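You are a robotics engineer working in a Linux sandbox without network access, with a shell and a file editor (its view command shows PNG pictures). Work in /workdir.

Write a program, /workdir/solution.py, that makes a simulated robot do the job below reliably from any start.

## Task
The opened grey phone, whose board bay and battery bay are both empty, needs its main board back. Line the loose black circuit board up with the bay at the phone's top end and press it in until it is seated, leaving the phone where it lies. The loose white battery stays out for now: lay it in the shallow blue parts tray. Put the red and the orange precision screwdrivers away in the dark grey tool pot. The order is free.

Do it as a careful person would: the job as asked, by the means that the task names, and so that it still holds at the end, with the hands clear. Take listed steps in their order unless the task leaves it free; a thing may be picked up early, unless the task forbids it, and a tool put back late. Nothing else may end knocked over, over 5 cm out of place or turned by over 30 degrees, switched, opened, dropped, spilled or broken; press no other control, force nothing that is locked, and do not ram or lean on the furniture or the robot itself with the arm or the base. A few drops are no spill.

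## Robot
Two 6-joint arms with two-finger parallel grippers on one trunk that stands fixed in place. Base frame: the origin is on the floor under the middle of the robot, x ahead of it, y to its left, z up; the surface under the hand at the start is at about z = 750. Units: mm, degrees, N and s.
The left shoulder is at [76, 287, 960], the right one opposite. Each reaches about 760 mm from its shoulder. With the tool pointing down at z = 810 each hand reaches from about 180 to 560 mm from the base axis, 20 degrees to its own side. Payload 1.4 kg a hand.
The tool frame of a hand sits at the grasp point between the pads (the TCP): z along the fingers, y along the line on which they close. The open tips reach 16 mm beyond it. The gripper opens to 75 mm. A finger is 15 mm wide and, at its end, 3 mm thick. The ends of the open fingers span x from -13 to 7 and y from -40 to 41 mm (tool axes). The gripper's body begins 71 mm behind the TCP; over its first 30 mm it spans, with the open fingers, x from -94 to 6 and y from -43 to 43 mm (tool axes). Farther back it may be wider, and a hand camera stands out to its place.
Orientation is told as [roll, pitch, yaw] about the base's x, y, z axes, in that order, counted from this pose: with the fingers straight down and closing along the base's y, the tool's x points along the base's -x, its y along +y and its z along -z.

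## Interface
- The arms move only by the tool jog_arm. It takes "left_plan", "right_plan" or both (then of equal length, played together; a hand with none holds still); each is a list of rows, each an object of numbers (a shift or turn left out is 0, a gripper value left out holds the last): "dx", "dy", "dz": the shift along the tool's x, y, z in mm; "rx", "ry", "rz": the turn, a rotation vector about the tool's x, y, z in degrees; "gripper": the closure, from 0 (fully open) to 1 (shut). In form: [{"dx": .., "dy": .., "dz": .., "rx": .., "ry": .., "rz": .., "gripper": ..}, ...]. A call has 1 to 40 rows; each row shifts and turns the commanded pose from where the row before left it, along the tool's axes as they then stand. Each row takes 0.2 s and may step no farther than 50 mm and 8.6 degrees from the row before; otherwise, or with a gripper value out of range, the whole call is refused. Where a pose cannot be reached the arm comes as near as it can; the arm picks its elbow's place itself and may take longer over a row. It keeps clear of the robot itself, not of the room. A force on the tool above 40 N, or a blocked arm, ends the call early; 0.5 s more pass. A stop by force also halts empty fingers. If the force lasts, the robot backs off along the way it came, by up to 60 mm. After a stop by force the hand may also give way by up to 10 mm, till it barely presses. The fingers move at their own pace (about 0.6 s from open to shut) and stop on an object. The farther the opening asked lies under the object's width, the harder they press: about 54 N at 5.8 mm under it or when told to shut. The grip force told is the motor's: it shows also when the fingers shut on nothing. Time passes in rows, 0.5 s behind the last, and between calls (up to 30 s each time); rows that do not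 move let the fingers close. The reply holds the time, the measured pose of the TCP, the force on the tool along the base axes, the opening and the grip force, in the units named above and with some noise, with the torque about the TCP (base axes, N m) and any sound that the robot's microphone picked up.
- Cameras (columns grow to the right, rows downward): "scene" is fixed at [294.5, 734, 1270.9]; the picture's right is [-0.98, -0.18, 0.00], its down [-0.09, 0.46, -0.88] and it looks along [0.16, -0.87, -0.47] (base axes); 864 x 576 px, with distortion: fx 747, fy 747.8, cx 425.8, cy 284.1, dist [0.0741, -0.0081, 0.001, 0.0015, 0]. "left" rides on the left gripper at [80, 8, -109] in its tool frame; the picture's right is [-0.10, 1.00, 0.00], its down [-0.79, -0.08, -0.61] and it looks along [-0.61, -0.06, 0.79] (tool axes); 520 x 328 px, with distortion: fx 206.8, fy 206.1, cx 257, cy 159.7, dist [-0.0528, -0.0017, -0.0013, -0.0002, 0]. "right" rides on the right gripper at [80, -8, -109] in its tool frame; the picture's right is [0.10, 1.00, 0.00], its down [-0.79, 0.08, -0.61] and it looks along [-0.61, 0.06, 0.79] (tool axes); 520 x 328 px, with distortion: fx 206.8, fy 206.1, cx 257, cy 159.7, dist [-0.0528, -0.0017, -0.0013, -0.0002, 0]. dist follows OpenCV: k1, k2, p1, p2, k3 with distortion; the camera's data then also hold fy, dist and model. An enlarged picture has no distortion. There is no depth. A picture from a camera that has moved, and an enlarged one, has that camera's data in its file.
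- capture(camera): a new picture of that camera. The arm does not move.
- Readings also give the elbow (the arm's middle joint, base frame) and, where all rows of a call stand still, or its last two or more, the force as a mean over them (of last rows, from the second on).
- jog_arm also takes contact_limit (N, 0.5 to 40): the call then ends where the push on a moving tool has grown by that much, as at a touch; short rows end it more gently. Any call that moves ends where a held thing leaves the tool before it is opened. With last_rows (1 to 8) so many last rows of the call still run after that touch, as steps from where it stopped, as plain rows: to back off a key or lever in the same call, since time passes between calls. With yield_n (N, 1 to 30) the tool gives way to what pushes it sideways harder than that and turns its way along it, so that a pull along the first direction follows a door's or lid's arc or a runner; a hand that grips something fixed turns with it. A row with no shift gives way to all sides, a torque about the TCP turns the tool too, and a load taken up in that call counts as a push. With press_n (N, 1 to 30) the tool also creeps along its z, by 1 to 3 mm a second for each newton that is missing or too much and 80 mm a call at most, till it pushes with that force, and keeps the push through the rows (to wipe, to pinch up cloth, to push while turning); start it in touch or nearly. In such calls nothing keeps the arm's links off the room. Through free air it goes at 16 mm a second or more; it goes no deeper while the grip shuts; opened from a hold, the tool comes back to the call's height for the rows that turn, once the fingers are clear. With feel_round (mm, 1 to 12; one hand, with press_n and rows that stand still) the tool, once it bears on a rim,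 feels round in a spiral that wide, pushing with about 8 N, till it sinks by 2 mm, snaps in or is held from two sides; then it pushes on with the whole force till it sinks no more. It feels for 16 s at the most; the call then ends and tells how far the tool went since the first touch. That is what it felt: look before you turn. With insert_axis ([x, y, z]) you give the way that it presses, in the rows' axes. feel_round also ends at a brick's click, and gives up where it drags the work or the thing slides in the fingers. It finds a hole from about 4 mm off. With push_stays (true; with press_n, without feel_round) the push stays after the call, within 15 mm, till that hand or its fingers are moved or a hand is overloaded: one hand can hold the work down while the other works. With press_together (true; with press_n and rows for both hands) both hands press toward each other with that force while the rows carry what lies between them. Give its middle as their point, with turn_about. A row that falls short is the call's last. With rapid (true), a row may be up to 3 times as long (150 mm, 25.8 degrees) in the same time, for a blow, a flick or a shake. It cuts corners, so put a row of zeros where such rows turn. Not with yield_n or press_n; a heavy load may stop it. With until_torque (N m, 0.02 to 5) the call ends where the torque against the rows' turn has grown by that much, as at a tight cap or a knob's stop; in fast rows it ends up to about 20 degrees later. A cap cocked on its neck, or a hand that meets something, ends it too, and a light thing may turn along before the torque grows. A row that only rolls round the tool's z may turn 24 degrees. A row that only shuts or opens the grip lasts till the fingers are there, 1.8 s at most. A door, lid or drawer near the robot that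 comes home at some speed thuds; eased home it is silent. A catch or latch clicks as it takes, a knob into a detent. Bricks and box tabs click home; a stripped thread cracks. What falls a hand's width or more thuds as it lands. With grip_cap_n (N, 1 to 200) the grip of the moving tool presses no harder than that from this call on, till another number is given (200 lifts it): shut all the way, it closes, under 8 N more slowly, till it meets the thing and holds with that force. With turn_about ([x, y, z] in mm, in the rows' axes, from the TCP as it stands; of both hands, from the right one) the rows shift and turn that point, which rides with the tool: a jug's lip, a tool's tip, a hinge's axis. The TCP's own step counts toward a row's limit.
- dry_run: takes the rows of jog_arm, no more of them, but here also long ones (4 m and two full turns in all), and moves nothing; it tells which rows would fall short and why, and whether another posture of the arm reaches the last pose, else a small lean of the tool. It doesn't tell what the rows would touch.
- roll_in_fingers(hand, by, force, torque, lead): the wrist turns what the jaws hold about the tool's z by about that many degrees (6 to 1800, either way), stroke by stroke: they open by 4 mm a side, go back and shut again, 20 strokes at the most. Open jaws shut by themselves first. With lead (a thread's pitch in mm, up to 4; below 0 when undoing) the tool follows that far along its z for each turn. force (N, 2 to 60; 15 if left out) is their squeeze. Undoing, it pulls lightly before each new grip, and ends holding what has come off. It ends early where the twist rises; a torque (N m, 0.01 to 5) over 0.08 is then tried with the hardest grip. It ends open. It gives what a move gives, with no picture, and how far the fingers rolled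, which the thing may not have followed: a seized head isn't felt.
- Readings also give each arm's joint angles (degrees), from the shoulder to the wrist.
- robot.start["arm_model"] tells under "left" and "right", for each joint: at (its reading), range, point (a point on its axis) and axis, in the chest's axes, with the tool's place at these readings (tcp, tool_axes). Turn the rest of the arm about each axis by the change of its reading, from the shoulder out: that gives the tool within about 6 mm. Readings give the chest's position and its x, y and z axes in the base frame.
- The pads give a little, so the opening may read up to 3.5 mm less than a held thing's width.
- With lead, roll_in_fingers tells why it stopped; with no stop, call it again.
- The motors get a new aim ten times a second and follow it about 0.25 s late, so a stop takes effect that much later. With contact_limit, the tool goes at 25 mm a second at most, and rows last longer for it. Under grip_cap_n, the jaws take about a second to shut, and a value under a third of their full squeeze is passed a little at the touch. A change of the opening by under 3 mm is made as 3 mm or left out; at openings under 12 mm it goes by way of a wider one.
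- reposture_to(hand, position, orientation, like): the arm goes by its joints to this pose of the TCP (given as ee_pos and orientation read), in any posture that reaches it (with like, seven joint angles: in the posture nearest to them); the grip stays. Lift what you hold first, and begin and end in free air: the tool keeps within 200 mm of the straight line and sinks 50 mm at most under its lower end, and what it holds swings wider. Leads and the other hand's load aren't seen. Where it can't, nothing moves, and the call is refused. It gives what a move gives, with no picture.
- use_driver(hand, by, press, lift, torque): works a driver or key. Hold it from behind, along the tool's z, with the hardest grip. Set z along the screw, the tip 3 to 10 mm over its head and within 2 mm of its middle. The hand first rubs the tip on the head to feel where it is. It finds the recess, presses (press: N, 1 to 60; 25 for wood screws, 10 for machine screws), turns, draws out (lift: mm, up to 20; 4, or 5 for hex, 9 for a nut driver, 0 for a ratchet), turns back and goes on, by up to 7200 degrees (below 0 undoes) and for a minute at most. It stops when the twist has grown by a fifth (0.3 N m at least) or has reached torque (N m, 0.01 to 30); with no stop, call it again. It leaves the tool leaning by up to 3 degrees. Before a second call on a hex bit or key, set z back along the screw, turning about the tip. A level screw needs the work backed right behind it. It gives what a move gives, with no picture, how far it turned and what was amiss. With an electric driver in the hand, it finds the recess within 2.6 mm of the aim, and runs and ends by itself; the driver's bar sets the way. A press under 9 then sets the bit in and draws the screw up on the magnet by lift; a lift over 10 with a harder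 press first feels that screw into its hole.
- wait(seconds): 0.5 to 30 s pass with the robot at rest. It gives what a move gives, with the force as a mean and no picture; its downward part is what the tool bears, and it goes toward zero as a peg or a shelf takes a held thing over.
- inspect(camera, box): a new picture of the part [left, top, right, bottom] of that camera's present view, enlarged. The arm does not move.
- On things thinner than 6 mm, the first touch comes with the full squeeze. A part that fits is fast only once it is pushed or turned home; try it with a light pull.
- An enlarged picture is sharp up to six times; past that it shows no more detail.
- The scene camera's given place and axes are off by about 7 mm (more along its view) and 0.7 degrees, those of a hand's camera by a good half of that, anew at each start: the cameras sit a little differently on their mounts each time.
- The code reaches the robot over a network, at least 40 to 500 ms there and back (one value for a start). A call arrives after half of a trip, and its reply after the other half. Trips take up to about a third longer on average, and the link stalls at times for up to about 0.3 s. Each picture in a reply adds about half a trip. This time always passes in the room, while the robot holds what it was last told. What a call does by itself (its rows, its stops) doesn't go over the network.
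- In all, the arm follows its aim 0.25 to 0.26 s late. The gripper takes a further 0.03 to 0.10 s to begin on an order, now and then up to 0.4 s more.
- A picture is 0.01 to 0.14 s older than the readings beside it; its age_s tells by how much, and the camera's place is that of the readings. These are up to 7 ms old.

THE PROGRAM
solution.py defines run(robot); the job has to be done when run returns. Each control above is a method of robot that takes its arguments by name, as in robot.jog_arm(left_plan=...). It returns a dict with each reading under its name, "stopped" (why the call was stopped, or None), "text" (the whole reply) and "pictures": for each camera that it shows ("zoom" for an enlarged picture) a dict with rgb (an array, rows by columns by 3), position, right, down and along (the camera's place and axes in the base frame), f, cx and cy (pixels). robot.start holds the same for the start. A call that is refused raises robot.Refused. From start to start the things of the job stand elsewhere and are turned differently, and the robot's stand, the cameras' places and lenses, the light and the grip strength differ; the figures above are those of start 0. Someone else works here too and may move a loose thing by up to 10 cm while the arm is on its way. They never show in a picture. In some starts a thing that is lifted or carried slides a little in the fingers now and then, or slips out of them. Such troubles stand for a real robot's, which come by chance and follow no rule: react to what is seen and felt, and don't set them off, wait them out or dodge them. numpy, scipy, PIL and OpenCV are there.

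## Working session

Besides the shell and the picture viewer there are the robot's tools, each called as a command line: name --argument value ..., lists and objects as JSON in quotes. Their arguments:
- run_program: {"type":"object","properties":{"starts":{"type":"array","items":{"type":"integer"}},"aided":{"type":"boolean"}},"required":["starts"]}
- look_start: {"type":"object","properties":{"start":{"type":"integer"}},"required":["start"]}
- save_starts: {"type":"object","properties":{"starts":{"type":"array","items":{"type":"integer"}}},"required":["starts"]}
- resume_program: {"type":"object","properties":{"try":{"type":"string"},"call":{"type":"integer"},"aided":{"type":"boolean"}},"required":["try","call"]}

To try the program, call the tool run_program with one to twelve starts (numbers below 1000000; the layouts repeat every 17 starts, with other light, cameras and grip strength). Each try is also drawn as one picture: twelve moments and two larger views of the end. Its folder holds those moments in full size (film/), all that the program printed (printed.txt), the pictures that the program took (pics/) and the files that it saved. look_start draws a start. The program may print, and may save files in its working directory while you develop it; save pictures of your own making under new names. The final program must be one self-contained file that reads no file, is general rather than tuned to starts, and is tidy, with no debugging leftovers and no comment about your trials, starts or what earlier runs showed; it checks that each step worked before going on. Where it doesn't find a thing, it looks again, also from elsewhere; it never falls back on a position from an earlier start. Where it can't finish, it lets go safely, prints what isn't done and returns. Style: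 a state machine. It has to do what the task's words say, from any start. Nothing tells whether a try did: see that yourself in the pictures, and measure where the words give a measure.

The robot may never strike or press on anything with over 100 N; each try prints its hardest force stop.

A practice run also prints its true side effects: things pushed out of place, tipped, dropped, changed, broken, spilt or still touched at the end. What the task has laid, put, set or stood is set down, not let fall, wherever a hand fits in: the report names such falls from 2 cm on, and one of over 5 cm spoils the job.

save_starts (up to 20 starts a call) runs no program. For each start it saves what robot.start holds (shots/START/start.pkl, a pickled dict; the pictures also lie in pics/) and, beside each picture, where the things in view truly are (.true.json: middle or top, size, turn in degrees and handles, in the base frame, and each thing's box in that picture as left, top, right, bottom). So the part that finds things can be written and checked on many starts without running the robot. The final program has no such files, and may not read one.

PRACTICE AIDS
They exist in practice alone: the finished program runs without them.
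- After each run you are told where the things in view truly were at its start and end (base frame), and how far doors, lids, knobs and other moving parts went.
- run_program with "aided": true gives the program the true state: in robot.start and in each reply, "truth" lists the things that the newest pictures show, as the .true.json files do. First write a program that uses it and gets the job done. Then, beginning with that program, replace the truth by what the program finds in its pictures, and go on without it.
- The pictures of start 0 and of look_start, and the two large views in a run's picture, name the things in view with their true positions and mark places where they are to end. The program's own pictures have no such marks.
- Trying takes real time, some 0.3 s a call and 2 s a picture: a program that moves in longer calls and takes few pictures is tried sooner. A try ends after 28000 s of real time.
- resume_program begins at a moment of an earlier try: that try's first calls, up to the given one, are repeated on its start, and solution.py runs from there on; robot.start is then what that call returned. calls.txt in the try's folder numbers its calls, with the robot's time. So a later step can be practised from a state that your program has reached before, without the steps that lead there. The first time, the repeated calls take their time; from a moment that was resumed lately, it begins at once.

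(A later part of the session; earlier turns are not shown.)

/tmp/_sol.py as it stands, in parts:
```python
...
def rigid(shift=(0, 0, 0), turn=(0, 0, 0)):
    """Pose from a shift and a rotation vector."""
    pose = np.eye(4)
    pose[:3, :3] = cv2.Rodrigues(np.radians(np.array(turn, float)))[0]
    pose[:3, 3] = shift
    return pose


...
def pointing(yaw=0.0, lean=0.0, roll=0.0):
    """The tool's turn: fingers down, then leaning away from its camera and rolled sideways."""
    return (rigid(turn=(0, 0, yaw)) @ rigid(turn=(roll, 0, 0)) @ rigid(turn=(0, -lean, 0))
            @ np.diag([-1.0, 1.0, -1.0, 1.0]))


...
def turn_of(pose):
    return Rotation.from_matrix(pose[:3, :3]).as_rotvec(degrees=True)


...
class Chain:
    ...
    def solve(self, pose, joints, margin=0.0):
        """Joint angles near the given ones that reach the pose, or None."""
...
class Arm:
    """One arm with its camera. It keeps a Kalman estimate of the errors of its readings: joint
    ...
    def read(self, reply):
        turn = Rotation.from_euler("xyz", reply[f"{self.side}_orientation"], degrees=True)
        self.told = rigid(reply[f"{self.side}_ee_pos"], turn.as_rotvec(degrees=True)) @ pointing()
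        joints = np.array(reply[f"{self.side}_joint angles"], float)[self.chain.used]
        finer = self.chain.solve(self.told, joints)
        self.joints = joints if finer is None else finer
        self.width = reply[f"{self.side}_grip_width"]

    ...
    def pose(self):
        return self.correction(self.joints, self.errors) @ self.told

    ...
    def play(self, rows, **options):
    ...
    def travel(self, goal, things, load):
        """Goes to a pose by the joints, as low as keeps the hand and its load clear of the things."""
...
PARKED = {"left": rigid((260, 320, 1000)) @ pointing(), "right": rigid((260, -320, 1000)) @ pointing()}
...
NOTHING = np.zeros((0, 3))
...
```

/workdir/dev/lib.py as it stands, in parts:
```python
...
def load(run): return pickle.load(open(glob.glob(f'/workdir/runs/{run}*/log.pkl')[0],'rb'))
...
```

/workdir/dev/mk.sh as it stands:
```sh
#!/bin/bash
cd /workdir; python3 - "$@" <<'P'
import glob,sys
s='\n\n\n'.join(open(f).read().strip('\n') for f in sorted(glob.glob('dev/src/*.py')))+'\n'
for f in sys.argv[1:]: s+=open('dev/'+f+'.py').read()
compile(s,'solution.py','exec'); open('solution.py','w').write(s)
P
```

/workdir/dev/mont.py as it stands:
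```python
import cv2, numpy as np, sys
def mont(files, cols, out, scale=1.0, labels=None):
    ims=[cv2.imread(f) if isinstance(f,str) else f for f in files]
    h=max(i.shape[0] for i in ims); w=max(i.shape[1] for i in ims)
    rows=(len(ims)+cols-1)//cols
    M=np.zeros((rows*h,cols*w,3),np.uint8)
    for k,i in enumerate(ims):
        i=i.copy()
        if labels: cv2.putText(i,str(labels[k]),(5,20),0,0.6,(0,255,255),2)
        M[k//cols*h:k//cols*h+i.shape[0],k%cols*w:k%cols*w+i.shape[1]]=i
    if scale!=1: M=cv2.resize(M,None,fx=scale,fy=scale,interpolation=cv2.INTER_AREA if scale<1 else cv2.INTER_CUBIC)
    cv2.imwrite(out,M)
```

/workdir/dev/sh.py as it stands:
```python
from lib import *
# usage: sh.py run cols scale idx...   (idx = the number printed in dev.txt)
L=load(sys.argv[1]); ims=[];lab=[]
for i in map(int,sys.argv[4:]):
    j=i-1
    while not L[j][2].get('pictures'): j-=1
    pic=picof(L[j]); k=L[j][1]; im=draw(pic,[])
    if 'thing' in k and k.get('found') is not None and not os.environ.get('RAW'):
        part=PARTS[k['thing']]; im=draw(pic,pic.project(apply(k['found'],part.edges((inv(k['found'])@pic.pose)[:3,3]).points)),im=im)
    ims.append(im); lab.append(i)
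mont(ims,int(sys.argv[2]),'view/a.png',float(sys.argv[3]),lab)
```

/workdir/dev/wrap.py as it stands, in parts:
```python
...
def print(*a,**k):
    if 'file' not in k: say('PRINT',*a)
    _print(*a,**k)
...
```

```bash
cd /workdir/dev && cat > x.py <<'E'
from lib import *
L=load('012')
class R: start=L[0][2]
a=Arm(R,'right')
print(a.chain.range.T)
cmd=a.told.copy(); q=a.joints
for i,(n,k,r) in enumerate(L):
    if n=='jog_arm' and 'right_plan' in k:
        for row in k['right_plan']:
            cmd=cmd@rigid([row.get(c,0) for c in('dx','dy','dz')],[row.get(c,0) for c in('rx','ry','rz')])
        a.read(r); qq=a.chain.solve(cmd,a.joints)
        if r['stopped']: cmd=a.told.copy()
        if 105<i<165 or 315<i<335: print(i,cmd[:3,3].round(1),None if qq is None else qq.round(1),None if qq is None else (qq-a.joints).round(1),[l[36:] for l in r['text'].split('\n') if 'allow' in l], 'reach' in r['text'])
E
python3 x.py
```

```text
[[-148.  -88.    2.  -88.    2. -118.]
 [ 173.  118.  175.   88.  178.  118.]]
106 [419.6 -72.8 812. ] [  37.8   38.6   92.    49.3   89.7 -107.3] [ 0.1 -0.7  0.1 -0.  -0.  -0.5] ["tool's z of: [230.0, -10.0]"] False
108 [419.6 -72.8 812. ] [  37.8   38.6   92.    49.3   89.7 -107.3] [ 0.1 -0.6  0.   0.1  0.1 -0.3] ["tool's z of: [230.0, -10.0]"] False
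109 [411.7 -75.4 776.4] [  38.5   43.    93.6   44.9   90.2 -102.2] [ 0.3  0.8  0.1 -0.2  0.5  0.6] ["tool's z of: [230.0, -10.0]"] False
111 [415.6 -71.  784.6] [  38.7   41.3   94.6   43.5   90.4 -103.4] [ 0.3 -0.7 -0.1 -0.1  0.3 -0.1] ["tool's z of: [230.0, -10.0]"] False
112 [419.2 -66.2 788.6] [  38.8   41.2   93.5   43.6   89.8 -102.6] [ 0.2 -0.6 -0.2 -0.1 -0.1  0.2] ["tool's z of: [230.0, -10.0]"] False
113 [416.  -75.7 779.1] [  38.2   42.1   94.5   43.5   90.3 -103.2] [-0.1  0.1 -0.2  0.4  0.2 -0.1] ["tool's z of: [230.0, -10.0]"] False
114 [416.6 -69.2 786.4] [  38.7   41.3   94.    43.8   89.9 -102.7] [ 0.2 -0.6 -0.5 -0.  -0.1  0.3] ["tool's z of: [230.0, -10.0]"] False
115 [411.4 -75.8 757.8] [  38.5   44.8   95.1   41.2   90.1 -102.9] [-0.   1.3  0.4 -0.8  0.   0.1] ["tool's z of: [230.0, -10.0]"] False
116 [402.9 -79.1 751.3] [  38.5   45.6   95.4   42.2   89.2 -103. ] [ 0.   1.9  0.9 -0.1 -0.6  0.1] ["tool's z of: [230.0, -10.0]"] False
117 [402.9 -79.1 751.3] [  38.5   45.6   95.4   42.2   89.2 -103. ] [-0.   1.8  0.9  0.9 -0.5  0.2] ["tool's z of: [230.0, -10.0]"] False
118 [420.  -67.1 806.1] [  38.6   39.4   92.2   46.9   89.8 -103.1] [ 0.  -0.9 -0.5  0.1 -0.1  0.2] ["tool's z of: [230.0, -10.0]"] False
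120 [473.2 130.4 933.5] [46.4 45.1 61.2 29.  90.9  1. ] [ 0.4  0.3 -0.1 -0.3  0.4  0.5] ["tool's z of: [120.0, -120.0]"] False
122 [473.2 130.4 933.5] [46.4 45.1 61.2 29.  90.9  1. ] [ 0.4  0.3 -0.1 -0.3  0.4  0.5] ["tool's z of: [120.0, -120.0]"] False
123 [ 474.6  128.4 1000.1] [46.1 48.5 39.5 47.8 90.7  0.6] [ 0.1  1.  -1.6  1.2  0.1  0.3] ["tool's z of: [120.0, -120.0]"] False
124 [413.6 -75.8 812.7] [  38.3   38.    92.9   49.1   90.1 -103.2] [-0.  -0.6 -0.1  0.   0.2 -0.1] ["tool's z of: [230.0, -10.0]"] False
125 [412.  -73.  781.9] [  38.8   41.8   94.1   44.6   90.1 -102.9] [ 0.1  0.5  0.5 -0.3  0.1  0.1] ["tool's z of: [230.0, -10.0]"] False
126 [415.1 -74.  791.8] [  38.4   40.3   94.4   44.9   90.1 -103.1] [-0.  -1.   0.6 -0.3  0.2 -0.1] ["tool's z of: [230.0, -10.0]"] False
127 [410.9 -75.9 758.4] [  38.5   44.4   95.7   40.6   90.1 -102.9] [-0.1  1.2  0.4 -0.9  0.1  0.1] ["tool's z of: [230.0, -10.0]"] False
128 [399.7 -80.2 751.7] [  38.7   45.    96.3   42.    89.2 -102.8] [-0.1  1.9  0.7  0.5 -0.7  0. ] ["tool's z of: [230.0, -10.0]"] False
129 [399.7 -80.2 751.7] [  38.7   45.    96.3   42.    89.2 -102.8] [-0.1  2.   0.8 -0.1 -1.1 -0.1] ["tool's z of: [230.0, -10.0]"] True
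130 [407.  -75.6 811. ] [  38.6   38.6   92.2   51.1   89.3 -102.7] [-0.3  2.5 -6.3  6.1 -0.9 -0.2] ["tool's z of: [230.0, -10.0]"] False
131 [407.  -75.6 811. ] [  38.6   38.6   92.2   51.1   89.3 -102.7] [-0.3  2.4 -6.2  6.  -0.9 -0.2] ["tool's z of: [230.0, -10.0]"] False
133 [ 255.4 -321.6  994.2] [ -4.4  -3.8 105.7  81.5  91.2  -3.9] [ 2.6  4.3 -6.3  4.8  1.4  3.3] ["tool's z of: [130.0, -120.0]"] False
140 [ 280.7 -150.5  990. ] [29.2 10.3 91.7 81.7 89.5 29.8] [ 0.   6.  -8.   5.2  0.3  0.4] ["tool's z of: [90.0, -160.0]"] False
145 [ 256.1 -321.6  995.2] [ -4.1  -3.6 105.3  81.7  91.4  -4.4] [ 2.8  4.2 -6.2  4.5  1.4  2.9] ["tool's z of: [130.0, -120.0]"] False
150 [405.6 -76.2 786.4] [  38.4   40.3   95.4   46.5   89.1 -109.3] [-0.1  3.3 -5.3  5.2 -0.6 -0.3] ["tool's z of: [230.0, 0.0]"] False
151 [405.6 -76.2 786.4] [  38.4   40.3   95.4   46.5   89.1 -109.3] [-0.1  3.3 -5.3  5.2 -0.6 -0.3] ["tool's z of: [230.0, 0.0]"] False
153 [405.6 -76.2 786.4] [  38.4   40.3   95.4   46.5   89.1 -109.3] [-0.1  3.3 -5.2  5.2 -0.6 -0.3] ["tool's z of: [230.0, 0.0]"] False
154 [398.8 -82.2 764.3] [  38.4   42.8   96.9   44.2   89.3 -108.1] [-0.1  3.2 -4.8  5.1 -0.4  0.1] ["tool's z of: [230.0, -10.0]"] False
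156 [399.6 -84.3 758.8] [  38.2   43.6   97.1   43.2   89.5 -107.1] [-0.6  3.8 -4.4  4.2 -0.4 -0.2] ["tool's z of: [230.0, -10.0]"] False
157 [401.1 -86.7 758. ] [  37.8   43.7   97.1   43.2   89.6 -107.6] [-0.6  3.8 -4.4  4.2 -0.2 -0.6] ["tool's z of: [230.0, -10.0]"] False
158 [401.9 -87.9 757.7] [  37.7   43.8   97.1   43.2   89.7 -107.8] [-0.7  3.9 -4.4  4.1 -0.1 -0.8] ["tool's z of: [230.0, -10.0]"] False
159 [402.7 -88.9 757.6] [  37.5   43.8   97.1   43.2   89.8 -108.1] [-0.8  4.  -4.5  4.2  0.  -0.8] ["tool's z of: [230.0, 0.0]"] False
160 [402.4 -90.2 742. ] [  37.5   45.8   97.8   40.5   90.  -108.2] [-0.9  5.7 -3.6  1.5 -0.  -0.6] ["tool's z of: [230.0, 0.0]"] False
161 [375.4 -99.  734.8] [  38.1   44.4  102.5   40.2   88.1 -107.9] [-0.5  5.7 -1.9  4.6 -1.7 -0.5] ["tool's z of: [230.0, -10.0]"] False
162 [375.4 -99.  734.8] [  38.1   44.4  102.5   40.2   88.1 -107.9] [-0.6  5.7 -1.9  5.4 -1.6 -0.2] ["tool's z of: [230.0, -10.0]"] False
163 [375.4 -99.  734.8] [  38.1   44.4  102.5   40.2   88.1 -107.9] [-0.6  5.7 -1.9  5.4 -1.6 -0.2] ["tool's z of: [230.0, -10.0]"] False
164 [375.4 -99.  734.8] [  38.1   44.4  102.5   40.2   88.1 -107.9] [-0.8  5.7 -2.   6.6 -1.5 -0.2] ["tool's z of: [230.0, -10.0]"] False
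316 [ 466.6 -140.3  747.5] [ 26.2  56.7  74.9  50.   89.4 -60.1] [ 0.4  5.8 -5.5  3.9 -1.3  0.1] ["tool's z of: [180.0, -50.0]"] False
317 [ 466.2 -138.7  747.1] [ 26.3  56.7  74.9  50.   88.8 -60.7] [ 0.4  5.5 -5.   3.2 -1.9 -0.4] ["tool's z of: [180.0, -50.0]"] False
318 [ 466.1 -138.1  746.9] [ 26.2  56.7  74.9  50.   88.5 -60.9] [ 0.4  5.4 -4.9  3.2 -2.2 -0.6] ["tool's z of: [180.0, -50.0]"] False
319 [ 466.1 -137.8  746.8] [ 26.2  56.7  74.9  50.   88.4 -61.2] [ 0.4  5.4 -4.9  3.2 -2.3 -0.8] ["tool's z of: [190.0, -50.0]"] False
320 [ 465.5 -137.9  736.2] [ 26.2  57.8  75.4  48.3  88.3 -61.3] [ 0.2  6.2 -4.2  1.6 -3.  -0.9] ["tool's z of: [190.0, -50.0]"] False
321 [ 446.6 -147.8  730.7] [ 26.4  56.1  80.8  46.7  89.1 -60.7] [ 0.   6.1 -2.4  3.7 -3.3 -0.4] ["tool's z of: [180.0, -50.0]"] False
322 [ 446.6 -147.8  730.7] [ 26.4  56.1  80.8  46.7  89.1 -60.7] [-0.3  6.4 -2.4  1.3 -2.2 -0.5] ["tool's z of: [180.0, -50.0]"] False
323 [ 446.6 -147.8  730.7] [ 26.4  56.1  80.8  46.7  89.1 -60.7] [-0.3  6.3 -2.4  1.1 -2.2 -0.5] ["tool's z of: [180.0, -50.0]"] False
324 [ 446.6 -147.8  730.7] [ 26.4  56.1  80.8  46.7  89.1 -60.7] [-0.3  6.7 -2.2  0.8 -2.7 -0.5] ["tool's z of: [180.0, -50.0]"] True
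325 [ 466.7 -133.3  756.2] [ 25.9  58.5  68.9  56.5  86.1 -62. ] [ -0.9   7.1 -10.5   7.5  -4.5  -1.7] ["tool's z of: [180.0, -50.0]"] False
326 [ 466.7 -133.3  756.2] [ 25.9  58.5  68.9  56.5  86.1 -62. ] [-1.4  7.  -9.9  1.3 -2.6 -2.2] ["tool's z of: [180.0, -50.0]"] False
328 [ 481.9 -141.   767.4] [ 25.   57.7  67.6  56.8  87.9 -64.8] [ -1.    6.5 -10.3   9.5  -1.9  -1.4] ["tool's z of: [190.0, -50.0]"] False
329 [ 481.9 -141.   767.4] [ 25.   57.7  67.6  56.8  87.9 -64.8] [ -1.    6.5 -10.3   9.5  -1.9  -1.4] ["tool's z of: [190.0, -50.0]"] False
331 [ 479.7 -137.1  768.5] [ 25.   59.8  70.3  53.   85.8 -63. ] [-1.   8.1 -8.6  7.5 -3.5  0.2] ["tool's z of: [190.0, -50.0]"] False
332 [ 479.7 -137.1  768.5] [ 26.   51.7  78.9  45.6  89.4 -63.2] [-0.  0. -0.  0. -0. -0.] ["tool's z of: [190.0, -50.0]"] False
333 [ 481.8 -134.4  825.6] [ 26.2  46.7  74.1  54.8  89.3 -63.4] [ 0.  -1.2 -0.3  0.3 -0.2 -0.1] ["tool's z of: [190.0, -50.0]"] False
334 [ 481.8 -134.4  825.6] [ 26.2  46.7  74.1  54.8  89.3 -63.4] [ 0.  -1.2 -0.3  0.3 -0.2 -0.1] ["tool's z of: [190.0, -50.0]"] False
```

```bash
cd /workdir/dev && cat > x.py <<'E'
from lib import *
L=load(sys.argv[1]); side=sys.argv[2]
class R: start=L[0][2]
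a=Arm(R,side)
cmd=a.told.copy(); q=a.joints
for i,(n,k,r) in enumerate(L):
    if n=='jog_arm' and side+'_plan' in k:
        for row in k[side+'_plan']:
            cmd=cmd@rigid([row.get(c,0) for c in('dx','dy','dz')],[row.get(c,0) for c in('rx','ry','rz')])
        a.read(r); qq=a.chain.solve(cmd,a.joints)
        if r['stopped']: cmd=a.told.copy()
        d=inv(a.told)@cmd
        if int(sys.argv[3])<=i<int(sys.argv[4]): print(i,len(k[side+'_plan']),a.told[:3,3].round(0),None if qq is None else (qq-a.joints).round(1),'tool',d[:3,3].round(1),turn_of(d).round(1),r[side+'_grip_width'],r[side+'_wrist_force'], 'REACH' if 'reach' in r['text'] else '')
E
python3 x.py 012 left 0 150; python3 x.py 012 right 126 146
```

```text
2 15 [279. 149. 998.] [ 0.2  0.5  0.2 -0.1  0.1  0.5] tool [ 0.1 -0.8  2.8] [-0.4  0.4 -0.3] 74.9 [-0.3, 1.7, 0.7] 
14 10 [ 249.  322. 1009.] [-0.5 -0.4  0.4  0.3  0.2 -0.4] tool [3.3 2.2 0.1] [-0.2  0.3 -0.1] 74.9 [2.2, 0.5, 2.2] 
22 10 [ 369.  207. 1031.] [ 0.1  0.3 -0.6 -0.5  0.2  0.1] tool [-4.6 -1.3 -0.1] [ 0.1 -0.8 -0.2] 74.9 [-1.9, 2.7, -3.2] 
25 10 [ 248.  323. 1008.] [-0.3 -0.1  0.1  0.3 -0.4 -0.4] tool [ 2.1  0.1 -0.1] [0.5 0.3 0.1] 74.9 [2.8, -0.6, 1.5] 
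32 16 [474. 112. 821.] [ 0.1  0.4  0.5 -1.   0.1  0.3] tool [ 0.2 -1.3  5.5] [-0.1 -0.1 -0.2] 74.9 [-5.4, 3.4, 0.3] 
33 2 [474. 112. 821.] [ 0.1  0.4  0.6 -1.1  0.1  0.3] tool [ 0.3 -1.3  5.6] [-0.1 -0.1 -0.2] 74.9 [-4.3, 2.4, 0.4] 
35 6 [474. 109. 788.] [ 0.3  0.7 -0.3 -0.  -0.1  0.3] tool [ 1.3 -2.3  4. ] [-0.1  0.3 -0. ] 74.9 [-4.0, 2.9, 0.7] 
37 1 [474. 107. 779.] [ 0.2  0.6  0.6 -0.6  0.2  0.3] tool [ 4.1 -0.4  6.9] [-0.4  0.5 -0. ] 74.9 [-0.1, 0.7, 2.3] 
38 1 [474. 108. 779.] [ 0.1  0.2  1.  -0.8  0.   0. ] tool [3.5 0.5 5.1] [-0.2  0.3  0.1] 74.9 [0.6, -0.1, 1.3] 
39 1 [472. 108. 776.] [ 0.3  0.1  0.7 -0.6  0.3  0.3] tool [ 2.9 -0.8  3.7] [-0.3  0.1  0. ] 74.9 [4.0, -1.1, 0.6] 
40 5 [471. 110. 766.] [ 0.1  1.1 -0.  -0.3  0.1  0. ] tool [3.2 0.1 7.9] [-0.3  0.6  0.1] 74.9 [-0.9, 1.4, 2.5] 
41 1 [471. 111. 766.] [ 0.1  1.8  0.6 -0.8  0.4 -0.1] tool [ 8.   2.6 15.7] [-1.   1.4  0.3] 74.9 [2.0, -0.7, 5.7] 
42 2 [471. 111. 766.] [ 0.1  1.8  0.6 -0.7  0.5 -0.1] tool [ 8.1  2.6 15.7] [-1.1  1.4  0.3] 64.2 [3.6, -1.9, 6.2] 
43 6 [466. 113. 791.] [-0.1 -0.8 -0.8  0.6  0.   0.1] tool [-5.4 -0.9 -9.2] [ 0.4 -1.  -0.2] 64.2 [0.9, -0.4, -2.3] 
45 9 [370. -17. 795.] [ 0.2 -1.   0.2  0.1  0.4  0.2] tool [-1.4 -1.  -6.4] [ 0.2 -0.8 -0. ] 64.2 [5.1, -3.4, -0.9] 
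47 6 [332. -29. 791.] [ 0.3 -0.7 -0.  -0.2  0.5  0.5] tool [-2.3 -2.8 -4.8] [ 0.4 -1.  -0.4] 64.2 [3.7, -3.8, -0.5] 
49 5 [333. -31. 776.] [-0.1  0.7  0.4 -0.7 -0.4  0.1] tool [1.9 0.5 5.9] [-0.   0.5 -0.2] 64.2 [-0.4, 0.9, 1.7] 
50 1 [333. -32. 776.] [-0.1 -0.9  0.3 -0.5 -0.3 -0.4] tool [-2.9 -1.9 -4.9] [ 1.  -0.6  0.2] 64.2 [3.9, -5.5, -1.8] 
51 1 [335. -30. 775.] [-0.1 -0.9  0.2 -0.4  0.3 -0. ] tool [-4.4 -1.1 -5.3] [ 0.6 -1.  -0.3] 64.2 [2.9, -3.2, -1.9] 
52 1 [332. -31. 776.] [ 0.1 -0.9 -0.5  0.2 -0.3  0.1] tool [-2.8 -4.6 -8.1] [ 1.1 -0.6 -0.1] 64.2 [2.4, -1.8, -2.4] 
53 1 [334. -30. 775.] [-0.1 -0.1 -0.  -0.3  0.  -0.4] tool [-1.6 -0.3 -0.5] [ 0.3 -0.3  0.3] 64.2 [2.4, -2.7, -0.4] 
54 1 [332. -30. 776.] [ 0.1 -0.1 -0.6  0.1  0.  -0.1] tool [-2.3 -2.9 -2.5] [ 0.4 -0.4  0.2] 64.2 [-2.4, 2.2, -0.1] 
55 1 [334. -31. 776.] [-0.1 -0.1 -0.5 -0.2 -0.1 -0.2] tool [-3.9 -2.9 -2.4] [ 0.7 -0.5  0. ] 64.2 [-2.6, 2.8, -0.9] 
56 1 [332. -31. 776.] [-0.  -0.1 -0.3  0.  -0.1 -0.2] tool [-1.4 -1.5 -2. ] [ 0.4 -0.2  0.2] 64.2 [-0.9, 1.9, -0.6] 
57 1 [334. -32. 776.] [-0.1 -0.8 -0.4  0.1  0.1  0.2] tool [-4.7 -2.8 -6.9] [ 0.7 -0.8 -0.4] 64.2 [0.4, -1.4, -2.4] 
58 1 [333. -31. 776.] [-0.1  0.7 -0.5  0.  -0.2 -0.1] tool [-0.5 -0.4  3. ] [-0.   0.3 -0. ] 64.2 [-0.9, 0.5, 0.7] 
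60 2 [333. -32. 776.] [-0.2  0.7 -0.5  0.  -0.1 -0. ] tool [-1.   0.1  3.2] [-0.1  0.2 -0.1] 74.9 [-2.7, 3.3, 1.7] 
61 5 [334. -33. 798.] [-0.  -1.1 -0.   0.1 -0.1 -0.1] tool [-2.9 -2.  -8.2] [ 0.8 -0.7 -0.1] 74.9 [0.3, 0.2, -2.3] 
63 2 [334. -33. 799.] [ 0.1 -1.   0.1 -0.2  0.1 -0.1] tool [-2.5 -2.1 -6.8] [ 0.8 -0.8  0. ] 0.0 [0.4, 0.7, -0.7] 
64 4 [336. -32. 786.] [ 0.1  0.6  0.5 -0.6  0.   0.2] tool [2.9 1.2 6.5] [-0.4  0.3 -0. ] 0.0 [0.3, 0.5, 1.9] 
65 6 [335. -31. 775.] [ 0.   0.9  0.3 -0.7  0.  -0.1] tool [2.5 1.1 7.5] [-0.4  0.3  0.1] 0.0 [-1.8, 1.9, 2.0] 
66 1 [335. -31. 774.] [ 0.   1.7  0.7 -0.7  0.3 -0. ] tool [ 5.8  5.2 14.2] [-1.4  0.9  0.2] 0.0 [1.8, -3.0, 5.0] 
67 2 [336. -30. 774.] [ 0.1  2.8  1.4 -1.2  0.6  0.2] tool [11.2  9.9 23.9] [-2.5  1.6  0.2] 0.0 [0.0, 0.4, 8.4] 
68 2 [335. -30. 774.] [ 0.1  3.6  1.8 -1.4  0.9  0. ] tool [15.2 13.6 31. ] [-3.5  2.1  0.6] 0.0 [0.9, -1.3, 11.5] 
69 2 [335. -30. 773.] [ 0.   4.5  2.2 -1.6  1.1  0.3] tool [18.5 17.8 38. ] [-4.4  2.7  0.3] 0.0 [1.5, -0.2, 15.1] 
70 2 [334. -31. 773.] [ 0.   5.3  2.6 -1.8  1.4  0.3] tool [22.4 22.2 44.7] [-5.4  3.2  0.4] 0.0 [2.3, -2.4, 18.4] 
71 2 [335. -30. 772.] [-0.1  6.1  3.1 -2.2  1.6  0.2] tool [25.7 26.8 51.6] [-6.2  3.7  0.5] 0.0 [-0.2, -0.8, 20.4] 
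72 2 [334. -30. 772.] [ 0.   7.1  3.3 -2.2  1.9  0.2] tool [30.1 30.8 57.9] [-7.2  4.2  0.8] 0.0 [-1.1, 0.6, 23.8] 
73 2 [333. -29. 771.] [-0.1  7.7  3.9 -2.7  2.1  0.1] tool [32.9 34.6 63.7] [-7.8  4.6  0.9] 0.0 [-0.6, 0.5, 25.8] 
74 2 [332. -28. 769.] [-0.1  8.2  4.4 -3.2  2.3  0.1] tool [35.4 37.6 68.8] [-8.4  4.8  1. ] 0.0 [-0.9, 2.5, 28.0] 
75 2 [335. -31. 774.] [ 0.1  0.5  0.2  0.   0.4 -0.1] tool [2.2 2.6 4.4] [-0.8  0.2  0.2] 0.0 [4.5, -4.7, 3.4] 
76 5 [334. -30. 800.] [-0.  -0.7 -1.   0.6 -0.1 -0.1] tool [-4.6 -3.4 -8.2] [ 0.8 -0.7 -0.1] 0.0 [0.9, 0.1, -2.3] 
77 2 [334. -31. 800.] [-0.1 -0.7 -0.6  0.3 -0.  -0. ] tool [-4.1 -2.8 -7.3] [ 0.8 -0.7 -0.2] 74.6 [-0.1, -0.4, -0.9] 
79 18 [ 255.  322. 1007.] [-0.4 -0.4  0.4  0.2 -0.4 -0.5] tool [2.5 0.2 0. ] [0.4 0.1 0.1] 74.6 [3.1, -1.4, 2.1] 
134 10 [ 279.  155. 1004.] [ 0.4  0.3 -0.3 -0.6  0.2  0.5] tool [-2.6 -3.2  0.8] [ 0.1 -0.6 -0.2] 74.6 [-3.1, 3.0, -2.1] 
139 10 [ 258.  324. 1006.] [-0.2 -0.5  0.6 -0.3 -0.3 -0.5] tool [1.6 0.  0.9] [ 0.3 -0.2  0.3] 74.6 [3.4, -1.0, 0.7] 
146 10 [ 378.  203. 1030.] [ 0.2  0.1 -0.3 -0.5  0.1  0.3] tool [-3.4 -1.9 -0.4] [ 0.2 -0.7 -0.4] 74.6 [-1.4, 1.5, -1.5] 
149 10 [ 256.  324. 1007.] [-0.1 -0.3  0.6 -0.1 -0.4 -0.4] tool [ 2.2 -0.7  1.5] [0.5 0.2 0.3] 74.6 [1.0, -0.4, -0.4] 
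126 1 [415. -74. 787.] [-0.  -1.   0.6 -0.3  0.2 -0.1] tool [ 0.6  0.  -4.9] [ 0.6  0.3 -0.1] 5.5 [4.6, 4.6, -1.8] 
127 8 [413. -74. 768.] [-0.1  1.2  0.4 -0.9  0.1  0.1] tool [0.  3.1 9.7] [-0.7 -0.1  0.1] 5.7 [-0.3, -0.5, 3.9] 
128 1 [411. -73. 768.] [-0.1  1.9  0.7  0.5 -0.7  0. ] tool [-4.3 13.  15.9] [-2.9 -1.3  0.1] 5.7 [0.6, 0.6, 6.4] 
129 2 [411. -75. 769.] [-0.1  2.   0.8 -0.1 -1.1 -0.1] tool [-5.3 11.  17.2] [-2.4 -1.6 -0. ] 15.3 [1.7, 0.2, 1.8] REACH
130 8 [401. -81. 804.] [-0.3  2.5 -6.3  6.1 -0.9 -0.2] tool [ 1.2 -7.9 -7. ] [-1.9 -1.4  0.1] 15.6 [0.6, -0.1, -2.3] 
131 2 [401. -81. 804.] [-0.3  2.4 -6.2  6.  -0.9 -0.2] tool [ 1.1 -7.7 -6.9] [-1.9 -1.4  0.1] 74.9 [1.1, -0.7, -2.0] 
133 21 [ 247. -328.  981.] [ 2.6  4.3 -6.3  4.8  1.4  3.3] tool [ -8.4   6.3 -13.3] [1.2 3.  0.7] 74.9 [2.7, 1.2, 0.9] 
140 10 [ 268. -157.  982.] [ 0.   6.  -8.   5.2  0.3  0.4] tool [-12.2   6.6  -8.1] [1.8 2.6 0.4] 74.9 [-2.0, -3.1, -2.0] 
145 9 [ 247. -328.  982.] [ 2.8  4.2 -6.2  4.5  1.4  2.9] tool [ -9.4   6.7 -13.2] [1.2 2.6 0. ] 74.9 [2.6, 1.0, 0.1] 
```

```bash
cd /workdir && cat > dev/e10.py <<'E'


def run(robot):
    np.set_printoptions(precision=2,suppress=True,linewidth=170)
    a=Arm(robot,'right')
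    def show(tag,r=None):
        q=a.chain.solve(a.command,a.joints)
        print(tag,a.told[:3,3].round(1),(q-a.joints).round(1), r and r['clock'])
    def rep(pose):
        q=a.chain.solve(pose,a.joints)
        like=np.zeros(7); like[a.chain.used]=q
        e=Rotation.from_matrix((pose@pointing())[:3,:3]).as_euler('xyz',degrees=True)
        r=robot.reposture_to(hand='right',position=[float(v) for v in pose[:3,3]],orientation=[float(v) for v in e],like=[float(v) for v in like])
        a.read(r); a.command=pose
        print([l for l in r['text'].split('\n') if not l.startswith(('left_','right_','chest'))])
        return r
    A=rigid((410,-80,820))@pointing(140); B=PARKED['right']
    for k in range(2):
        a.travel(A,{},NOTHING); show('A')
        a.travel(B,{},NOTHING); show('B')
    a.travel(A,{},NOTHING); show('A')
    show('same',rep(a.command))
    a.travel(B,{},NOTHING); show('B')
    a.travel(A,{},NOTHING); show('A')
    a.play([{'rx':3,'dy':5}]); show('desync')
    show('re',rep(a.command))
    a.travel(B,{},NOTHING); show('B')
    a.travel(A,{},NOTHING); show('A')
    show('far',rep(B))
    a.travel(A,{},NOTHING); show('A')
    a.travel(B,{},NOTHING); show('B')
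E
dev/mk.sh e10
```

```text
(no output)
```

run_program --starts '[17]' --aided true

```text
start 17: the program ran to its end; ended at 60 s after 15 calls; force stops 0; side effects: none; picture: runs/013_start17/film.png
truly, at the start (base frame, mm): red precision screwdriver middle [349.0, 206.0, 754.0], turned -90.0 degrees; grey tool pot middle [549.0, 218.0, 790.0], turned 36.0 degrees; orange precision screwdriver middle [464.0, -71.0, 755.0], turned -8.0 degrees; white phone battery middle [480.0, -149.0, 752.0], turned 0.0 degrees; blue parts tray top [320.0, -285.0, 752.0], turned -15.0 degrees; opened grey phone middle [282.0, -30.0, 753.0], turned -90.0 degrees; loudspeaker module middle [218.0, -50.0, 754.0], turned -90.0 degrees; blue parts tray middle [320.0, -285.0, 758.0], turned -11.0 degrees; blue bottle cap middle [588.0, 379.0, 1061.0], turned -50.0 degrees; large water bottle middle [588.0, 379.0, 907.0], turned -50.0 degrees; black main board middle [469.0, 110.0, 752.0], turned -90.0 degrees; short side strap middle [572.0, -359.0, 757.0]; used tissue wad middle [646.0, -101.0, 753.0]
truly, at the end (base frame, mm): red precision screwdriver middle [349.0, 206.0, 754.0], turned -90.0 degrees; grey tool pot middle [549.0, 218.0, 790.0], turned 36.0 degrees; orange precision screwdriver middle [464.0, -71.0, 755.0], turned -8.0 degrees; white phone battery middle [480.0, -149.0, 752.0], turned 0.0 degrees; blue parts tray top [320.0, -285.0, 752.0], turned -15.0 degrees; opened grey phone middle [282.0, -30.0, 753.0], turned -90.0 degrees; blue parts tray middle [320.0, -285.0, 758.0], turned -11.0 degrees; blue bottle cap middle [588.0, 379.0, 1061.0], turned -50.0 degrees; large water bottle middle [588.0, 379.0, 907.0], turned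 -50.0 degrees; loudspeaker module middle [218.0, -50.0, 754.0], turned -90.0 degrees; short side strap middle [572.0, -359.0, 757.0]; black head mount plate middle [574.0, -395.0, 758.0], turned -86.0 degrees; black head strap middle [618.0, -397.0, 759.0]
A [407.8 -81.6 816.3] [ 0.2  0.6 -0.1 -0.1  0.1 -0.1] None
B [ 260.8 -320.  1002.6] [-0.3 -0.5  0.5  0.2 -0.2  0.4] None
A [409.4 -80.1 819.7] [ 0.2  0.6 -0.4 -0.3  0.2 -0.3] None
B [ 259.2 -320.7 1001.1] [-0.3 -0.5  0.5 -0.1 -0.2  0.5] None
A [410.5 -79.8 819.8] [ 0.3  0.6 -0.3 -0.2  0.2 -0.2] None
['clock: 26.4']
same [410.5 -79.7 819.8] [ 0.3  0.6 -0.3 -0.2  0.2 -0.2] 26.4
B [ 258.7 -320.8  999.5] [-0.1 -0.3  0.1  0.1 -0.1  0.5] None
A [410.4 -77.4 820.2] [ 0.1  0.5 -0.2  0.   0.2 -0.5] None
desync [404.  -82.6 811.8] [ 0.2  2.6 -5.8  5.2  0.4 -0.1] None
['clock: 38.1']
re [409.8 -76.9 820.1] [ 0.1  0.7 -0.4  0.2  0.4 -0. ] 38.1
B [ 260.8 -319.8 1000.1] [-0.3 -0.3  0.2  0.3 -0.1  0.3] None
A [410.8 -80.1 819.4] [ 0.4  0.5 -0.3  0.2  0.2 -0.1] None
['clock: 49.6']
far [ 262.  -321.4  999.9] [-0.2 -0.5  0.4  0.  -0.5  0.4] 49.6
A [407.3 -80.8 820.2] [ 0.2  0.6 -0.3 -0.5  0.2 -0.6] None
B [ 259.9 -321.  1000. ] [-0.1 -0.2  0.2  0.3 -0.1  0.5] None
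```

```bash
cd /workdir/dev && ls ../shots/0 ../shots/0/pics; cat v8.py | head -60; grep -n "screwdriver" ../runs/012_start17/dev.txt | grep -E "sight|hand|wide" | cut -c1-150 | head -70
```

```text
../shots/0:
pics
start.pkl

../shots/0/pics:
000_left.json
000_left.png
000_left.true.json
000_right.json
000_right.png
000_right.true.json
000_scene.json
000_scene.png
000_scene.true.json
from lib import *
D=pickle.load(open('dev/v2.pkl','rb'))
ims=[]
def ortho(pic,rel,x0,x1,y0,y1,h,g=0.12):
    x,y=np.meshgrid(np.arange(x1,x0,-g),np.arange(y1,y0,-g),indexing='ij')
    im=pic.sample(pic.pixels(apply(rel,np.stack([x,y,np.full_like(x,h)],-1))))
    im=(255*(np.clip(im[:,:,::-1],0,255)/255)**0.75).astype(np.uint8).copy()
    for k in range(-120,120,10):
        if x0<k<x1: r=int((x1-k)/g); cv2.line(im,(0,r),(15,r),(0,0,255)); cv2.putText(im,str(k),(17,r+4),0,0.4,(0,0,255))
        if y0<k<y1: c=int((y1-k)/g); cv2.line(im,(c,0),(c,15),(0,0,255)); cv2.putText(im,str(k),(c-8,27),0,0.4,(0,0,255))
    return im
for run,i in (('007_start17',18),('007_start19',18),('007_start20',22)):
    L=load(run); o=[o for o in D[run][0] if o['i']==i][0]
    ims.append(ortho(Picture(L[i][2]['pictures']['zoom']),o['rel'],-62,30,-40,40,3))
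for run,th in (('007_start17',49),('007_start17',51),('007_start30',None)):
    L=load(run); o=[o for o in D[run][0] if o['thing']=='white phone' and (o['i']==th or th is None)][-1]
    ims.append(ortho(Picture(L[o['i']][2]['pictures']['zoom']),o['rel'],-38,38,-40,40,4))
mont(ims,3,'view/a.png')
11:  9    wide red screwdriver 0.87(361,194) 0.46(311,192) 0.44(533,368)
12: 10   sight l red screwdriver NO m 0.90 sup 0.40 sh 1.00 [361.1 194.8 754.5]
13: 11   sight l red screwdriver NO m 0.81 sup 0.42 sh 0.92 [311.1 192.8 754.5]
14: 12   sight l red screwdriver NO m 0.42 sup 0.31 sh 0.91 [533.1 368.8 754.5]
15: 12    wide orange screwdriver 0.61(465,-83) 0.61(361,194) 0.53(591,-1)
16: 13   sight l orange screwdriver OK m 0.80 sup 0.61 sh 0.94 [471.8 -136.1 750.0 | 0.0 0.0 95.5]err [  2.9 -14.4] true [464, -71, 755] y-8 t85
24: 20    wide red screwdriver 0.58(474,-65) 0.51(332,216) 0.42(520,-405)
25: 21   sight r red screwdriver OK m 0.62 sup 0.47 sh 1.00 [480.2 -114.2 750.0 | 0.0 0.0 96.0]err [ 125.9 -269.4] true [349, 206, 754] y-90 t88
56: 82   sight r red screwdriver OK m 0.62 sup 0.75 sh 1.00 [466.6 -111.4 750.0 | 0.0 0.0 94.3]err [ 113.8 -266.6] true [349, 206, 754] y-90 t88
58:105   sight r red screwdriver OK m 0.59 sup 0.86 sh 1.00 [470.3 -110.1 750.0 | 0.0 0.0 144.7]err [  79.7 -286.6] true [349, 206, 754] y-90 t88
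61:108   sight r red screwdriver OK m 0.60 sup 0.61 sh 1.00 [462.7 -111.2 750.0 | 0.0 0.0 140.8]err [  74.1 -285. ] true [349, 206, 754] y-90 t88
63:111   sight r red screwdriver OK m 0.59 sup 0.62 sh 1.00 [461.4 -110.9 750.0 | 0.0 0.0 141.5]err [  72.5 -285.1] true [349, 206, 754] y-90 t88
72:133   sight r red screwdriver OK m 0.60 sup 0.62 sh 1.00 [462.6 -110.2 750.0 | 0.0 0.0 147.4]err [  70.6 -288.7] true [349, 206, 754] y-90 t88
87:153   sight r red screwdriver OK m 0.60 sup 0.60 sh 1.00 [461.8 -110.4 750.0 | 0.0 0.0 147.0]err [  70.  -288.6] true [349, 206, 754] y-90 t88
89:156   sight r red screwdriver OK m 0.58 sup 0.65 sh 0.92 [460.4 -112.0 750.0 | 0.0 0.0 145.6]err [  69.3 -289.2] true [349, 206, 754] y-90 t88
94:168   sight r red screwdriver OK m 0.61 sup 0.67 sh 1.00 [460.1 -118.4 750.0 | 0.0 0.0 145.7]err [  69.  -295.7] true [349, 206, 754] y-90 t88
98:171   sight r red screwdriver OK m 0.60 sup 0.61 sh 1.00 [459.1 -118.6 750.0 | 0.0 0.0 147.1]err [  67.2 -296.9] true [349, 206, 754] y-90 t88
100:174   sight r red screwdriver OK m 0.59 sup 0.64 sh 0.91 [457.9 -115.0 750.0 | 0.0 0.0 148.2]err [  65.5 -294.1] true [349, 206, 754] y-90 t88
106:195   sight r red screwdriver OK m 0.62 sup 0.52 sh 1.00 [374.3 30.2 750.0 | 0.0 0.0 -19.3]err [  73.5 -192.6] true [349, 206, 754] y-90 t88
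109:199   sight l red screwdriver OK m 0.60 sup 0.53 sh 1.00 [450.9 -14.9 750.0 | 0.0 0.0 159.2]err [  54.3 -202.8] true [349, 206, 754] y-90 t88
112:202   sight l red screwdriver OK m 0.60 sup 0.59 sh 1.00 [383.2 12.1 750.0 | 0.0 0.0 -19.8]err [  82.2 -211.1] true [349, 206, 754] y-90 t88
115:205   sight l red screwdriver OK m 0.60 sup 0.55 sh 1.00 [382.8 9.9 750.0 | 0.0 0.0 -19.8]err [  81.8 -213.3] true [349, 206, 754] y-90 t88
117:208   sight l red screwdriver OK m 0.59 sup 0.51 sh 1.00 [381.9 10.2 750.0 | 0.0 0.0 -19.6]err [  81.  -212.9] true [349, 206, 754] y-90 t88
127:233    wide red screwdriver 0.85(320,198) 0.50(516,384) 0.48(370,200)
128:234   sight l red screwdriver OK m 0.88 sup 0.48 sh 1.00 [371.6 204.7 750.0 | -0.0 -0.0 -174.3]err [-28.2  -6.4] true [349, 206, 754] y-90 t88
131:237   sight l red screwdriver NO m 0.90 sup 0.44 sh 1.00 [320.8 199.6 754.5]
135:241   sight r orange screwdriver NO m 0.39 sup 0.12 sh 0.96 [466.9 -85.4 754.5]
139:247    wide orange screwdriver 0.64(319,198) 0.54(517,384) 0.53(641,94)
140:248   sight l orange screwdriver OK m 0.61 sup 0.48 sh 1.00 [371.4 203.9 750.0 | -0.0 -0.0 -174.4]err [-279.3  -85.1] true [600, 284, 796] y68 t36
143:251   sight l orange screwdriver NO m 0.61 sup 0.45 sh 1.00 [320.7 198.9 754.5]
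147:256    wide orange screwdriver 0.63(320,198) 0.55(518,384) 0.52(584,18)
148:257   sight l orange screwdriver NO m 0.61 sup 0.45 sh 1.00 [320.7 198.4 754.5]
149:258   sight l orange screwdriver NO m 0.52 sup 0.31 sh 0.92 [518.7 384.4 754.5]
150:259   sight l orange screwdriver NO m 0.68 sup 0.37 sh 0.95 [584.7  18.4 754.5]
151:262    wide orange screwdriver 0.47(535,-256) 0.45(535,-48) 0.42(543,187)
152:263   sight r orange screwdriver NO m 0.31 sup 0.00 sh 1.00 [ 535.9 -256.5  754.5]
153:264   sight r orange screwdriver NO m 0.59 sup 0.28 sh 0.95 [535.9 -48.5 754.5]
154:265   sight r orange screwdriver NO m 0.46 sup 0.45 sh 1.00 [543.9 187.5 754.5]
155:268    wide orange screwdriver 0.67(687,291) 0.56(651,101) 0.53(587,15)
156:269   sight l orange screwdriver OK m 0.76 sup 0.56 sh 1.00 [743.2 297.0 750.0 | -0.0 -0.0 -175.1]err [92.4  8.6] true [600, 284, 796] y68 t36
162:272   sight l orange screwdriver OK m 0.77 sup 0.64 sh 1.00 [748.0 297.6 750.0 | -0.0 -0.0 -175.0]err [97.2  9.1] true [600, 284, 796] y68 t36
226:366    wide red screwdriver 0.87(345,201) 0.50(519,381) 0.46(295,199)
227:367   sight l red screwdriver NO m 0.89 sup 0.40 sh 1.00 [346.  201.5 754.5]
228:368   sight l red screwdriver NO m 0.49 sup 0.29 sh 0.98 [520.  381.5 754.5]
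229:369   sight l red screwdriver OK m 0.82 sup 0.46 sh 0.92 [363.9 204.1 750.0 | -0.0 -0.0 -174.2]err [-35.8  -7.1] true [349, 206, 754] y-90 t88
232:372   sight l red screwdriver NO m 0.88 sup 0.42 sh 1.00 [313.2 198.9 754.5]
236:377    wide red screwdriver 0.86(346,201) 0.50(518,383) 0.49(296,199)
237:378   sight l red screwdriver NO m 0.89 sup 0.39 sh 1.00 [346.6 201.4 754.5]
238:379   sight l red screwdriver NO m 0.47 sup 0.30 sh 0.89 [518.6 383.4 754.5]
239:380   sight l red screwdriver NO m 0.82 sup 0.45 sh 0.92 [296.6 199.4 754.5]
240:383    wide red screwdriver 0.87(339,189) 0.46(289,187) 0.45(501,-368)
241:384   sight r red screwdriver OK m 0.91 sup 0.54 sh 1.00 [293.5 191.7 750.0 | 0.0 0.0 0.3]err [ -4.5 -14. ] true [349, 206, 754] y-90 t88
244:388   sight l red screwdriver NO m 0.88 sup 0.41 sh 1.00 [344.5 192.  754.5]
248:393    wide red screwdriver 0.87(320,198) 0.50(518,382) 0.50(370,200)
249:394   sight l red screwdriver OK m 0.88 sup 0.48 sh 1.00 [371.4 204.5 750.0 | -0.0 -0.0 -174.4]err [-28.4  -6.5] true [349, 206, 754] y-90 t88
252:397   sight l red screwdriver NO m 0.88 sup 0.44 sh 1.00 [320.6 199.5 754.5]
261:404   sight l orange screwdriver OK m 0.73 sup 0.47 sh 1.00 [754.8 301.3 750.0 | -0.0 -0.0 -177.3]err [103.8  14.8] true [600, 284, 796] y68 t36
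268:407   sight l orange screwdriver OK m 0.75 sup 0.51 sh 1.00 [755.5 301.3 750.0 | -0.0 -0.0 -177.5]err [104.5  15. ] true [600, 284, 796] y68 t36
275:410   sight l orange screwdriver OK m 0.76 sup 0.49 sh 1.00 [755.3 301.5 750.0 | -0.0 -0.0 -177.5]err [104.3  15.2] true [600, 284, 796] y68 t36
305:455    wide red screwdriver 0.86(346,201) 0.51(520,381) 0.47(296,199)
306:456   sight l red screwdriver NO m 0.90 sup 0.40 sh 1.00 [346.4 202.  754.5]
307:457   sight l red screwdriver NO m 0.49 sup 0.29 sh 0.98 [520.4 382.  754.5]
308:458   sight l red screwdriver NO m 0.82 sup 0.42 sh 1.00 [296.4 200.  754.5]
309:461    wide red screwdriver 0.88(359,201) 0.49(309,199) 0.45(513,-382)
310:462   sight r red screwdriver NO m 0.90 sup 0.41 sh 1.00 [359.1 201.2 754.5]
311:463   sight r red screwdriver OK m 0.89 sup 0.64 sh 1.00 [379.4 197.4 750.0 | 0.0 0.0 177.1]err [-20.6  -6. ] true [349, 206, 754] y-90 t88
314:467   sight l red screwdriver NO m 0.88 sup 0.41 sh 1.00 [328.4 200.  754.5]
323:474   sight l orange screwdriver OK m 0.39 sup 0.47 sh 1.00 [672.6 256.2 750.0 | 0.0 0.0 5.0]err [123.4 -23.4] true [600, 284, 796] y68 t36
```

```bash
cd /workdir && python3 dev/sh.py 012 4 0.6 10 13 21 82 108 111 120 234 384 463 269 12 2>&1 | tail -2; RAW=1 python3 dev/sh.py 012 4 0.6 10 13 21 82 108 111 120 234 384 463 269 12; python3 -c "
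import pickle,sys
sys.path.insert(0,'dev')
from lib import *
L=load('012'); print(L[9][2]['pictures']['zoom']['rgb'].shape)"
```

```text
(327, 520, 3)
```

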